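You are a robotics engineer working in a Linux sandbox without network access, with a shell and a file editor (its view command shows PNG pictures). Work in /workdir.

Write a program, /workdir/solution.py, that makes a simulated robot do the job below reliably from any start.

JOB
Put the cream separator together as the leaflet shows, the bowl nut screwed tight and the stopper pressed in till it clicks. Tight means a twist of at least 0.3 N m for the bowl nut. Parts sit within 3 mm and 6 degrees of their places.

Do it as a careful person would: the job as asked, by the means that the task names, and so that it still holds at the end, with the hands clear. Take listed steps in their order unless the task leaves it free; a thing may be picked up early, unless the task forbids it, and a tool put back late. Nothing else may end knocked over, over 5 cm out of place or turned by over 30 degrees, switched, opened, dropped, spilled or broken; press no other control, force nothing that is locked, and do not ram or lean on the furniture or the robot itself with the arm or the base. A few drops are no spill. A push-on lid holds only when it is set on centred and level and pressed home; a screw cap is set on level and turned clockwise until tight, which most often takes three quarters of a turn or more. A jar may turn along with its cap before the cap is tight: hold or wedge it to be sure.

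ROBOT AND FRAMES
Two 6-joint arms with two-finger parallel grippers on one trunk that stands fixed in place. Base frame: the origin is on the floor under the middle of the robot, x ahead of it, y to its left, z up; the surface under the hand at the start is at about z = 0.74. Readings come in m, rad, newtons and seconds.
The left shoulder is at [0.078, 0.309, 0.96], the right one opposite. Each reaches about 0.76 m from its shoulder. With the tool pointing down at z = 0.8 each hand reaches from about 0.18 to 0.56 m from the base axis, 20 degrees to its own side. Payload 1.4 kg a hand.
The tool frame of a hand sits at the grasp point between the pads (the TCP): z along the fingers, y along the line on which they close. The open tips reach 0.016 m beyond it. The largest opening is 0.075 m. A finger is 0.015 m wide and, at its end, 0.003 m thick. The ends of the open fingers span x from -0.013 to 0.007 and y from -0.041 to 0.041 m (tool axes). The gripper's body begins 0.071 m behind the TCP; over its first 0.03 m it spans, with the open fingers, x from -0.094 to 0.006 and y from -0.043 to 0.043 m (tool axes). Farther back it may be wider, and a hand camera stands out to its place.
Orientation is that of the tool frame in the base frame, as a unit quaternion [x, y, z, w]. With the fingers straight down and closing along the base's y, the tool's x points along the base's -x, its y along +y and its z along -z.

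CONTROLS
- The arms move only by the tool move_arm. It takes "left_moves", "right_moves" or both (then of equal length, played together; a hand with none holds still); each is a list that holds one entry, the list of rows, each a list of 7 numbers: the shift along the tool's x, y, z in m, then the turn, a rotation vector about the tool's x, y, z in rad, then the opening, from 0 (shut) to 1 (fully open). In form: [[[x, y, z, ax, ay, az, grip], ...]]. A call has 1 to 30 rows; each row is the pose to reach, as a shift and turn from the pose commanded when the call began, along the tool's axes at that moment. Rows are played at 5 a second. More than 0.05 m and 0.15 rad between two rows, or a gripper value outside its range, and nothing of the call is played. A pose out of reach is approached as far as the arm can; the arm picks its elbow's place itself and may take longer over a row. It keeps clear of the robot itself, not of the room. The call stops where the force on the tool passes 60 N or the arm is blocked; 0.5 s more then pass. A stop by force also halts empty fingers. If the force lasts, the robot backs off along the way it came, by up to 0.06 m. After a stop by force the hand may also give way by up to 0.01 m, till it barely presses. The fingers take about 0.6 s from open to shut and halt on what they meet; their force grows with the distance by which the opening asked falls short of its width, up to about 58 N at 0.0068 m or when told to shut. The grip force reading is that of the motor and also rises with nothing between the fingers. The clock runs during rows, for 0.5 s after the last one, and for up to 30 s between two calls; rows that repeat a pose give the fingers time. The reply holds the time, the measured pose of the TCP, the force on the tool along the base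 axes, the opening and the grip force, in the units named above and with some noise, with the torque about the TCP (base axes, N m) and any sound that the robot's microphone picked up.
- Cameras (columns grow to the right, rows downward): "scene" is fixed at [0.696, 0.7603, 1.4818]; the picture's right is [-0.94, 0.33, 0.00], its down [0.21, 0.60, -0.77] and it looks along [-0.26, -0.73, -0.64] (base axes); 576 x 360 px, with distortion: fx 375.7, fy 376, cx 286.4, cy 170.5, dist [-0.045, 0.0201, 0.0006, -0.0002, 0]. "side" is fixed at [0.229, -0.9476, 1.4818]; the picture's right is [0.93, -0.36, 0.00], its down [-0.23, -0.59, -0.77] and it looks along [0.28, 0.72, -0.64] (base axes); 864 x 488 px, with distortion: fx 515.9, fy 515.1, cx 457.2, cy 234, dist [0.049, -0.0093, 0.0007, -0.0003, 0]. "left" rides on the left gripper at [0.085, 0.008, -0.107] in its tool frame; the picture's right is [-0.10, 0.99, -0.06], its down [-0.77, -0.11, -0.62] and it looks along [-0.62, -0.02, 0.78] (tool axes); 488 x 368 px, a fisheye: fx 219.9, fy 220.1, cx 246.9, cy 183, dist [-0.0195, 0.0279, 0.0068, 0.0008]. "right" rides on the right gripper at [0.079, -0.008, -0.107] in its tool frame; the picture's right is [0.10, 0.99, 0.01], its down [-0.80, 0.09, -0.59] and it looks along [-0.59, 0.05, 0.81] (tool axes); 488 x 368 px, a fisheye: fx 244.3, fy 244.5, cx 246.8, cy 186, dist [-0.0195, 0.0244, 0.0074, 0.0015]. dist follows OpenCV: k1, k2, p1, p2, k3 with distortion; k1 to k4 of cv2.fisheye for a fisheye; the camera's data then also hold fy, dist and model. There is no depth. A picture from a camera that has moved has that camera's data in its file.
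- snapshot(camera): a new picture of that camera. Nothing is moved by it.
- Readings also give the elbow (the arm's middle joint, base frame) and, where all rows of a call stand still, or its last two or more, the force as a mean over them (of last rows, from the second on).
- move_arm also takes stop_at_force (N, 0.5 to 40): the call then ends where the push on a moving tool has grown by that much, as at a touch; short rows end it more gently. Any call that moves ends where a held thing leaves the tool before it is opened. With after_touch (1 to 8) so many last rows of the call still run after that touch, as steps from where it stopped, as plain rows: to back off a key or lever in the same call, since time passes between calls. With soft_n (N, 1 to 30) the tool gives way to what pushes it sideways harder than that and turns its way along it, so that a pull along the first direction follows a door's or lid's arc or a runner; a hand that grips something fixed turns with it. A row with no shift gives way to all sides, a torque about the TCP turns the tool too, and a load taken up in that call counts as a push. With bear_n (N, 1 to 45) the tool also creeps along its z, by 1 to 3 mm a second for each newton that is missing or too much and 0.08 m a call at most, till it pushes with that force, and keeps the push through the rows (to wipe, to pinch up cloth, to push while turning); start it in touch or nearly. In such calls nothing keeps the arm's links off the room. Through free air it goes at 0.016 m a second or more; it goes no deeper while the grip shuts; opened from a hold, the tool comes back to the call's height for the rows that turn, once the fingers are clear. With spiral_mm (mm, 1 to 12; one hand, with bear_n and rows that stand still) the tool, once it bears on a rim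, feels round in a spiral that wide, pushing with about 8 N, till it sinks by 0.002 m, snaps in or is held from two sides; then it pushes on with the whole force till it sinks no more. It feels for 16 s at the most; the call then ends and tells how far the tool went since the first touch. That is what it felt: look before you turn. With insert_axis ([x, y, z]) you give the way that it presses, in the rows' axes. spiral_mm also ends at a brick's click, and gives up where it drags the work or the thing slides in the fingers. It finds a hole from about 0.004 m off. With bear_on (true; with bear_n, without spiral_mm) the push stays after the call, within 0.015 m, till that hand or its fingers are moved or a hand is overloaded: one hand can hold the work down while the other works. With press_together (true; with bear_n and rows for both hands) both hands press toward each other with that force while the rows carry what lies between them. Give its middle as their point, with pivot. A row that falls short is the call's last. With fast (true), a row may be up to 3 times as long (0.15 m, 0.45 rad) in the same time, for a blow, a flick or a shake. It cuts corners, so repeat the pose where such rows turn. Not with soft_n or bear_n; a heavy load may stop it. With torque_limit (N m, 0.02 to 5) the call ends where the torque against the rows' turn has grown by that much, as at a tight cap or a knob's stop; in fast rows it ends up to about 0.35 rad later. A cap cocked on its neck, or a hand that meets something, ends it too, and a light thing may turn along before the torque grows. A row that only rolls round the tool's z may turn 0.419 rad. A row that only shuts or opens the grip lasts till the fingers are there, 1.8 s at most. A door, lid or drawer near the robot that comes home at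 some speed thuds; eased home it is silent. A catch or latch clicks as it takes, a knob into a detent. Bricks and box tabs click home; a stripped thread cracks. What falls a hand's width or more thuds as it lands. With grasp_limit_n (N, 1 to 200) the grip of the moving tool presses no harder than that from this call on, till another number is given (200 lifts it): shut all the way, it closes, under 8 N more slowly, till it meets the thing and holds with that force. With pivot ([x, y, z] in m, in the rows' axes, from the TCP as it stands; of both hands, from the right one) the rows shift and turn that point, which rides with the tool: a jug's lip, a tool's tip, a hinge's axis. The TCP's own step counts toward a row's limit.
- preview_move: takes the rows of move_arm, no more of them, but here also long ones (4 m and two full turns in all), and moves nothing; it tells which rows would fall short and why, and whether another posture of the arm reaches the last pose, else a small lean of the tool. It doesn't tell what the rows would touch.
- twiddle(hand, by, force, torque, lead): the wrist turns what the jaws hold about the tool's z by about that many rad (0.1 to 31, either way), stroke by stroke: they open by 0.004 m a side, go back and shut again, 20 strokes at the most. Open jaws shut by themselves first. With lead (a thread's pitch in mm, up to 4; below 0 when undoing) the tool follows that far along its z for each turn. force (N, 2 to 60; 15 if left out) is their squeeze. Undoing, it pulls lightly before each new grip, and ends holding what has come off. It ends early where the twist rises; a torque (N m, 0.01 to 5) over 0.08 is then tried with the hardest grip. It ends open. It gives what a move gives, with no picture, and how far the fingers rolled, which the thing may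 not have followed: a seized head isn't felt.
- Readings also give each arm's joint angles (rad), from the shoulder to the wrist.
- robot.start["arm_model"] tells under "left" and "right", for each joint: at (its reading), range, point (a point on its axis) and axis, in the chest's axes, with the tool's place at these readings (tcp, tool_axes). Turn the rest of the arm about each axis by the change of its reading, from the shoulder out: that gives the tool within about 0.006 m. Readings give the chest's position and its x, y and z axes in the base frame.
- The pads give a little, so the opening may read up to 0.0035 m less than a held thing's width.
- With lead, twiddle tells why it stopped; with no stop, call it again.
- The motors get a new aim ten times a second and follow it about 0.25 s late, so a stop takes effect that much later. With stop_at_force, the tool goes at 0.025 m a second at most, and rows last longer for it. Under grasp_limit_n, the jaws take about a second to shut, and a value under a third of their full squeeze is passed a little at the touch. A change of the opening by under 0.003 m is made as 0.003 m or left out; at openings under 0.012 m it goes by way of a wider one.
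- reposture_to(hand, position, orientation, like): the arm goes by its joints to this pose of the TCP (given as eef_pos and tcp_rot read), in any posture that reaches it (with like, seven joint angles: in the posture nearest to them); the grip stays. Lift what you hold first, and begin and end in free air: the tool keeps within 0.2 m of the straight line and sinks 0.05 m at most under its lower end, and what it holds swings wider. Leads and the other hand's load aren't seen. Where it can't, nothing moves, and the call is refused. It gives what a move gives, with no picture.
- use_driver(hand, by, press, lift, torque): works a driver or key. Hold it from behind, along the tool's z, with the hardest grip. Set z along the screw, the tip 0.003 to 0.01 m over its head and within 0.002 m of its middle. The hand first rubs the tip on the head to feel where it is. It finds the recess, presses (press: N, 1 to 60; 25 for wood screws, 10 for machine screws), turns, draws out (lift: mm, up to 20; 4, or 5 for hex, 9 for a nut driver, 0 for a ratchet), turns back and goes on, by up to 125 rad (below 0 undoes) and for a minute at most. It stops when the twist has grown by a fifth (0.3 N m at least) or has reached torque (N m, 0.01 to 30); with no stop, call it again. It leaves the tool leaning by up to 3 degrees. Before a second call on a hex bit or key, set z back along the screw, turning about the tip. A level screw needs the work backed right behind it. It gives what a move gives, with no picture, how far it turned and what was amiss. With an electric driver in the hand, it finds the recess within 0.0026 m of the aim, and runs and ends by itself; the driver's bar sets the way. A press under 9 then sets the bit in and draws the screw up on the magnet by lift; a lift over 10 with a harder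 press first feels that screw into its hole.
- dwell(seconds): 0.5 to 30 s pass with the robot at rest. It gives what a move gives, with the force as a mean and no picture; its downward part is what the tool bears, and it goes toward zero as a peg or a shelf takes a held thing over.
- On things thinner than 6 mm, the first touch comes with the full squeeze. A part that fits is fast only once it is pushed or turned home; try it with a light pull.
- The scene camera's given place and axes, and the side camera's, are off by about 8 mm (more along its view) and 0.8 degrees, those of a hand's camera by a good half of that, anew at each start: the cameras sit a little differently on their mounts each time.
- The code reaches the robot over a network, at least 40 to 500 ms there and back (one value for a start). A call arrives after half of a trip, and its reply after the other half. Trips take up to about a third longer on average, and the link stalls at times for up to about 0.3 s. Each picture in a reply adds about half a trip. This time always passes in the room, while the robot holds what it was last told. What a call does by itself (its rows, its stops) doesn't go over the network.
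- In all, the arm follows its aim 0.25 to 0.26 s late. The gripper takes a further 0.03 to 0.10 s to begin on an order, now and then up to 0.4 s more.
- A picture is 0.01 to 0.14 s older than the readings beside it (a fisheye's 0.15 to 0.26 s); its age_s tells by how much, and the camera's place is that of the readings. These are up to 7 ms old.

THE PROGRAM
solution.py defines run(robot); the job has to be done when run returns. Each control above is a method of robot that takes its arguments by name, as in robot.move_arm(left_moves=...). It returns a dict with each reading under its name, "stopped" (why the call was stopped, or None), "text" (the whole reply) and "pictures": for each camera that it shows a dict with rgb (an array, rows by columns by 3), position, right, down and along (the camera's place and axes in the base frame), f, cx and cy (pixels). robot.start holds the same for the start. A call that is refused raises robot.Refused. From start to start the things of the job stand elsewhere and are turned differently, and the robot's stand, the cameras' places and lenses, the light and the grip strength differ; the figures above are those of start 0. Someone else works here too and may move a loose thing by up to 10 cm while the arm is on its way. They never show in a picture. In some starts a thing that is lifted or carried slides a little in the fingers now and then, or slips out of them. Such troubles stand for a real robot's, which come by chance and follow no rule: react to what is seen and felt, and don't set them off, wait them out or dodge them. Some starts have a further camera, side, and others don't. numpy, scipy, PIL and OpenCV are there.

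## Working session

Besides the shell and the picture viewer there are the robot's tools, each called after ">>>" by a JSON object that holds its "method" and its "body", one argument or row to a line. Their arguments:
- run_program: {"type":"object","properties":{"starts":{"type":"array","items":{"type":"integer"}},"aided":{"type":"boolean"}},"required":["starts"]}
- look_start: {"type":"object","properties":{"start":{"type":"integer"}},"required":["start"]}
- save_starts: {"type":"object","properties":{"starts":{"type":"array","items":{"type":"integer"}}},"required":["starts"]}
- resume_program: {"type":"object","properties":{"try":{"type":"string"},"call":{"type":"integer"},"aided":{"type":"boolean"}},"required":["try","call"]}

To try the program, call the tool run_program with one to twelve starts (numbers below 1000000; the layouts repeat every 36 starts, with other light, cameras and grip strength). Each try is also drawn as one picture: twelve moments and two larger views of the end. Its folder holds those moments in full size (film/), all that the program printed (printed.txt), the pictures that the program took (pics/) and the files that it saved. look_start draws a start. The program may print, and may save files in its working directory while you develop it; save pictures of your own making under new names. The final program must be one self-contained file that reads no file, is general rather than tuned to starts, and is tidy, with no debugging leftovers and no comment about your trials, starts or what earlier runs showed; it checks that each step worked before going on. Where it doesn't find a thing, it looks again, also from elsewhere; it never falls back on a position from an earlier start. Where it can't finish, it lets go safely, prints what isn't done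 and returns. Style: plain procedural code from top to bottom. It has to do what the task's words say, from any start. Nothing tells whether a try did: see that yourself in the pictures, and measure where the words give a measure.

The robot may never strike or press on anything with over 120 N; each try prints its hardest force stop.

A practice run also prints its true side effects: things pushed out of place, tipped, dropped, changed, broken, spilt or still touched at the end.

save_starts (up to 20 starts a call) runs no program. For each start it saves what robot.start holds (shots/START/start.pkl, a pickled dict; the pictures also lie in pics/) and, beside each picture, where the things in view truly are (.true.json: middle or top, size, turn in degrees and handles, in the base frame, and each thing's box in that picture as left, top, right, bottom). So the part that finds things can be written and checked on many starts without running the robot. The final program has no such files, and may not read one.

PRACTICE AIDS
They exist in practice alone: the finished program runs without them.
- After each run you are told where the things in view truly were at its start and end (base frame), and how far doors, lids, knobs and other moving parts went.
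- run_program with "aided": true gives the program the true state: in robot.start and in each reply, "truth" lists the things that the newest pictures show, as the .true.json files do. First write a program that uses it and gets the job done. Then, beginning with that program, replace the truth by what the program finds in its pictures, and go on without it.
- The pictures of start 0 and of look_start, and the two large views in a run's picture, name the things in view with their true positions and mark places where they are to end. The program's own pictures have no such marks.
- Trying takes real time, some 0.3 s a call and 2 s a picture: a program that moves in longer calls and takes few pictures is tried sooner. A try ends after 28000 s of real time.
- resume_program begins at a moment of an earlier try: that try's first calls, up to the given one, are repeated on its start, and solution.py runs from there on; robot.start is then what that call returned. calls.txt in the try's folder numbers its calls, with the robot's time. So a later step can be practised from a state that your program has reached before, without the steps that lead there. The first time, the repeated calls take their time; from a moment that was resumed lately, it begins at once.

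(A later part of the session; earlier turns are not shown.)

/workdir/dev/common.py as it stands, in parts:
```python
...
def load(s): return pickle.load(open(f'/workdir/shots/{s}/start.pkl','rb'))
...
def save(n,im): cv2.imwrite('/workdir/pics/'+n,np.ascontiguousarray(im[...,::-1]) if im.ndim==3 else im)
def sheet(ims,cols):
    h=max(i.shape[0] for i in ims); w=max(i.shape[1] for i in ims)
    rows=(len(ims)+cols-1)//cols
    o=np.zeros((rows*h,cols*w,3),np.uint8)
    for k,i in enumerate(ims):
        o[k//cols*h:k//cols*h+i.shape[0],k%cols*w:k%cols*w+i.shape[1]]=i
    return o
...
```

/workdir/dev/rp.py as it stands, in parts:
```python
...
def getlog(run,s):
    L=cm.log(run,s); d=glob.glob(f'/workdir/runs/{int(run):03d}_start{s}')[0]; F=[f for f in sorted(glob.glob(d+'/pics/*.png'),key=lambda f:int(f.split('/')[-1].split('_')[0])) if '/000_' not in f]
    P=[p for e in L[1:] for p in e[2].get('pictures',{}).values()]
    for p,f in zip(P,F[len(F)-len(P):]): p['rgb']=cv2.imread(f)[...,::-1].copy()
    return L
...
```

View /workdir/pics/a.png

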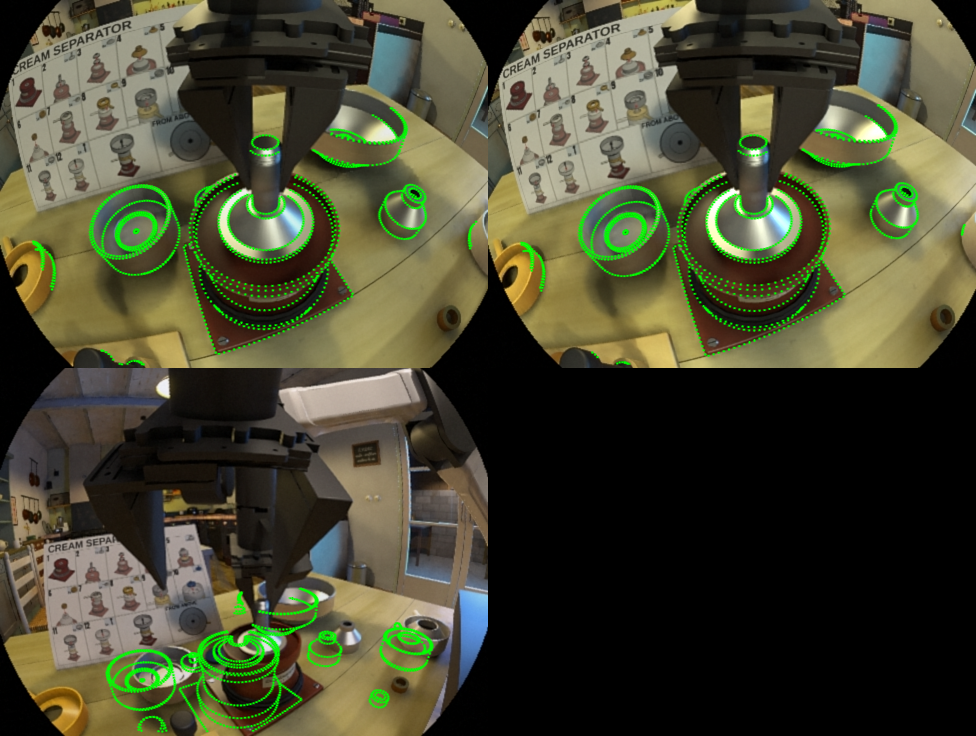

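```bash
cd /workdir/dev; cat lay2.py | head -40; cat g2.py | head -40; python -c "
import pickle
b=pickle.load(open('base.pkl','rb')); print(type(b), list(b.items())[:3] if isinstance(b,dict) else b[:3])
b=pickle.load(open('leafs.pkl','rb')); print(type(b), list(b.items())[:2] if isinstance(b,dict) else b[:2])"; grep -n "def things" -A14 edge.py
```

```text
from edge import *
from xlib import ik,orient,okay
def minp(h,p):
    yaw=np.arctan2(p[1]-.3*SIDE[h],p[0]-.06)
    for a in range(0,100):
        if okay(h,p,orient(yaw,np.radians(a))): return a
    return -1
for s in range(36):
    O,k=things(truth(s)); D=dict(O); tr=truth(s); yaw=np.radians(tr[-1]['yaw']+90); z=D['hopper'][2]
    b=D['stopper']+rz(yaw)@[.075,-.15,0]*k; b[2]=z
    best=lambda n,h:min(minp(a,D[n]+[0,0,h]) for a in SIDE) if n in D else -9
    print(s,'%.2f'%k,b[:2].round(2),'spindle top L/R',[minp(h,b+[0,0,.18*k]) for h in SIDE],'stopper',[minp(h,b+[0,0,.32*k]) for h in SIDE],'disc',max(minp('left',c+[0,0,.04]) for n,c in O if n in('disc','brass')),{n[:3]:best(n,h) for n,h in(('spindle',.08),('hood',.07),('nut',.04),('float',.04),('chamber',.06),('hopper',.09),('milk',.06),('cream',.05))})
from edge import *
B=pickle.load(open('base.pkl','rb'))
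ims=[]
def plan(P,c,yaw,s,x0,x1,y0,y1,z,res,grid):
    X,Y=np.meshgrid(np.arange(x1,x0,-res),np.arange(y1,y0,-res),indexing='ij')
    W=c+np.stack([X,Y,X*0+z],-1)@rz(yaw).T*s/1000; A=[]
    for p in P:
        uv=proj(p,W).astype(np.float32); im=cv2.remap(p['rgb'],uv[...,0],uv[...,1],cv2.INTER_CUBIC).astype(np.float16)
        im[(uv[...,1]>160)|(uv[...,1]<2)|(np.hypot(uv[...,0]-244,uv[...,1]-184)>235)]=np.nan
        if np.isfinite(im).mean()>.2: A.append(im)
    im=np.ascontiguousarray(np.nan_to_num(np.nanmedian(A[:25],0)).astype(np.uint8))
    for x in range(x0,x1,grid):
        for y in range(y0,y1,grid): cv2.circle(im,(int((y1-y)/res),int((x1-x)/res)),1+(x%(5*grid)==0 and y%(5*grid)==0),(0,255,255),-1)
    return im
for st in(3,1,4):
    P=[p for p in pickle.load(open(f'cal{st}.pkl','rb')).values() if p['fit']>.6 and p['n']>400]; tr=truth(st); O,s=things(tr); D=dict(O); yaw=np.radians(tr[-1]['yaw']+90)
    c=D['stopper'].copy(); c[2]=B[st][2]
    ims.append(np.hstack([plan(P,B[st],yaw,s,-100,100,-100,100,5,.45,10)[:440],plan(P,c,yaw,s,-150,70,-70,310,10,.5,10)]))
save('a.png',sheet(ims,1))
<class 'dict'> [(3, array([ 0.423, -0.006,  0.747])), (1, array([ 0.481, -0.114,  0.733])), (4, array([0.506, 0.007, 0.744]))]
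<class 'list'> [array([[[207, 205, 201],
        [203, 201, 198],
        [201, 201, 198],
        ...,
        [228, 224, 217],
        [223, 218, 207],
        [219, 213, 200]],

       [[210, 211, 209],
        [207, 207, 205],
        [205, 207, 203],
        ...,
        [236, 233, 228],
        [232, 226, 219],
        [225, 216, 205]],

       [[209, 211, 211],
        [207, 209, 209],
        [205, 207, 207],
        ...,
        [232, 228, 230],
        [232, 226, 222],
        [227, 218, 211]],

       ...,

       [[151, 128, 104],
        [160, 139, 116],
        [165, 147, 125],
        ...,
        [196, 175, 158],
        [196, 175, 156],
        [196, 175, 156]],

       [[142, 116,  91],
        [145, 124,  99],
        [149, 128, 104],
        ...,
        [189, 166, 144],
        [190, 167, 144],
        [190, 167, 144]],

       [[135, 111,  81],
        [135, 111,  83],
        [135, 111,  85],
        ...,
        [181, 158, 135],
        [183, 160, 137],
        [187, 164, 137]]], shape=(286, 400, 3), dtype=uint8), array([[[212, 211, 217],
        [210, 208, 211],
        [209, 207, 208],
        ...,
        [212, 215, 223],
        [217, 220, 229],
        [221, 225, 235]],

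       [[210, 210, 213],
        [209, 207, 208],
        [207, 205, 207],
        ...,
        [215, 216, 225],
        [218, 221, 231],
        [223, 226, 237]],

       [[215, 213, 214],
        [210, 208, 208],
        [207, 205, 202],
        ...,
        [215, 217, 225],
        [217, 220, 229],
        [221, 223, 234]],

       ...,

       [[118, 104,  71],
        [124, 113,  83],
        [136, 125, 101],
        ...,
        [136, 122,  98],
        [140, 123, 100],
        [143, 127, 100]],

       [[129, 114,  77],
        [129, 115,  82],
        [131, 119,  88],
        ...,
        [138, 122,  97],
        [142, 124,  98],
        [145, 127,  98]],

       [[143, 127,  89],
        [141, 125,  89],
        [138, 124,  89],
        ...,
        [137, 122,  92],
        [142, 124,  95],
        [148, 128,  98]]], shape=(286, 400, 3), dtype=uint8)]
20:def things(tr):
21-    s=[t['size'][0] for t in tr if t['name']=='milk hopper'][0]/0.2
22-    return [(NAMES[t['name']],np.r_[t['centre'][:2],t['foot_top_z'][0]]-('spout' in t['name'])*s*0.0366*rz(np.radians(t['yaw']))[:,0]) for t in tr],s
23-def hidden(P,o,prof,eps=0.4):
24-    d=o-P; L=np.linalg.norm(d,axis=1); d=d/L[:,None]
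25-    pr=np.asarray(prof,float); r0,z0=pr[:-1].T; dr,dz=np.diff(pr,axis=0).T
26-    dz=np.where(abs(dz)<1e-3,1e-3,dz); k=dr/dz
27-    e=r0+k*(P[:,2:3]-z0); f=k*d[:,2:3]
28-    a=(d[:,0]**2+d[:,1]**2)[:,None]-f*f; b=(P[:,0]*d[:,0]+P[:,1]*d[:,1])[:,None]-e*f; c=(P[:,0]**2+P[:,1]**2)[:,None]-e*e
29-    D=b*b-a*c; q=np.sqrt(np.maximum(D,0)); out=np.zeros(len(P),bool)
30-    for sg in(-1,1):
31-        t=(-b+sg*q)/(a+1e-15); u=(P[:,2:3]+t*d[:,2:3]-z0)/dz
32-        out|=((D>0)&(t>eps)&(t<L[:,None])&(u>=0)&(u<=1)).any(1)
33-    return out
34-def outline(prof,o,step):
```

```bash
cd /workdir/dev; cat leaf0.py | cut -c1-260; cat > q2.py <<'E'
exec(open('rp.py').read())
ims=[]
for s in (0,24):
    L=getlog(8,s); P=[e[2]['pictures'][e[1]['camera']]['rgb'] for e in L if e[0]=='snapshot']
    ims+=[cv2.resize(p[::-1,::-1],None,fx=.5,fy=.5,interpolation=cv2.INTER_AREA) for p in P]
cm.save('a.png',cm.sheet(ims,8))
E
python q2.py
```

```text
from common import *
from xlib import rz,rv
from scipy.optimize import minimize, least_squares
W,H=0.40,0.286
def rect(p,o,yaw,res=0.001,m=0.0,tilt=np.radians(30)):
    V,U=np.meshgrid(np.arange(H+m,-m,-res),np.arange(W+m,-m,-res),indexing='ij')
    P=np.stack([V*np.sin(tilt),U,V*np.cos(tilt)],-1)@rz(yaw).T+o
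    uv=proj(p,P).astype(np.float32)
    return cv2.remap(p['rgb'],uv[...,0],uv[...,1],cv2.INTER_CUBIC)
def norm(im,s=1.5):
    g=np.log(im.astype(np.float32).mean(2)+10); return cv2.GaussianBlur(g,(0,0),s)-cv2.GaussianBlur(g,(0,0),s*6)
if __name__=='__main__':
    d=load(0)['pictures']['side']
    T=rect(d,[0.781,-0.05,0.739],0)
    tn=norm(T,2)
    outs=[];outs2=[]
    for s in range(36):
        t=truth(s); st=t[-1]; z=t[0]['foot_top_z'][0]; best=None
        for c in('scene','side'):
            p=load(s)['pictures'][c]
            for dx in np.arange(0.2,0.36,0.02):
              for dyaw in(-3,0,3):
                yaw=np.radians(st['yaw']+90+dyaw)
                o=np.r_[st['centre'][:2],z]+rz(yaw)@[dx,-0.17,0]
                n=rz(yaw)@[-.866,0,.5]; v=p['position']-o-[0.07,0.2,0.12]; D=np.linalg.norm(v); q=(n@v/D)*p['f']**2/D**2
                if n@v/D<0.3: continue
                im=rect(p,o,yaw,0.003,0.12)
                r=cv2.matchTemplate(norm(im,0.7),cv2.resize(tn,None,fx=1/3,fy=1/3,interpolation=cv2.INTER_AREA),cv2.TM_CCOEFF_NORMED)
                sc=r.max()*q**0.3
                if best is None or sc>best[0]: best=(sc,r.max(),p,o,yaw,np.unravel_index(r.argmax(),r.shape),c)
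        _,sc,p,o,yaw,(i,j),c=best
        im=rect(p,o,yaw,0.001,0.12)
        M=np.array([[1,0,j*3],[0,1,i*3],[0,0,1]],np.float32)
        try:
            for b in (4,2): cc,M=cv2.findTransformECC(norm(T,b),norm(im,b),M,cv2.MOTION_HOMOGRAPHY,(3,60,1e-5),None,1)
        except cv2.error: cc=0
        w=cv2.warpPerspective(im,M,T.shape[1::-1],flags=cv2.INTER_CUBIC|cv2.WARP_INVERSE_MAP)
        w=np.clip(w/np.median(w.reshape(-1,3),0)*200,0,255).astype(np.uint8)
        print(s,c,round(sc,2),round(cc,2))
        outs.append(w)
    pickle.dump(outs,open('leafs.pkl','wb'))
    save('a.png',sheet([label(up(w[180:,160:],1.25),s) for s,w in enumerate(outs)],6))
    save('b.png',sheet([label(w.copy(),s) for s,w in list(enumerate(outs))[:16]],4))
```

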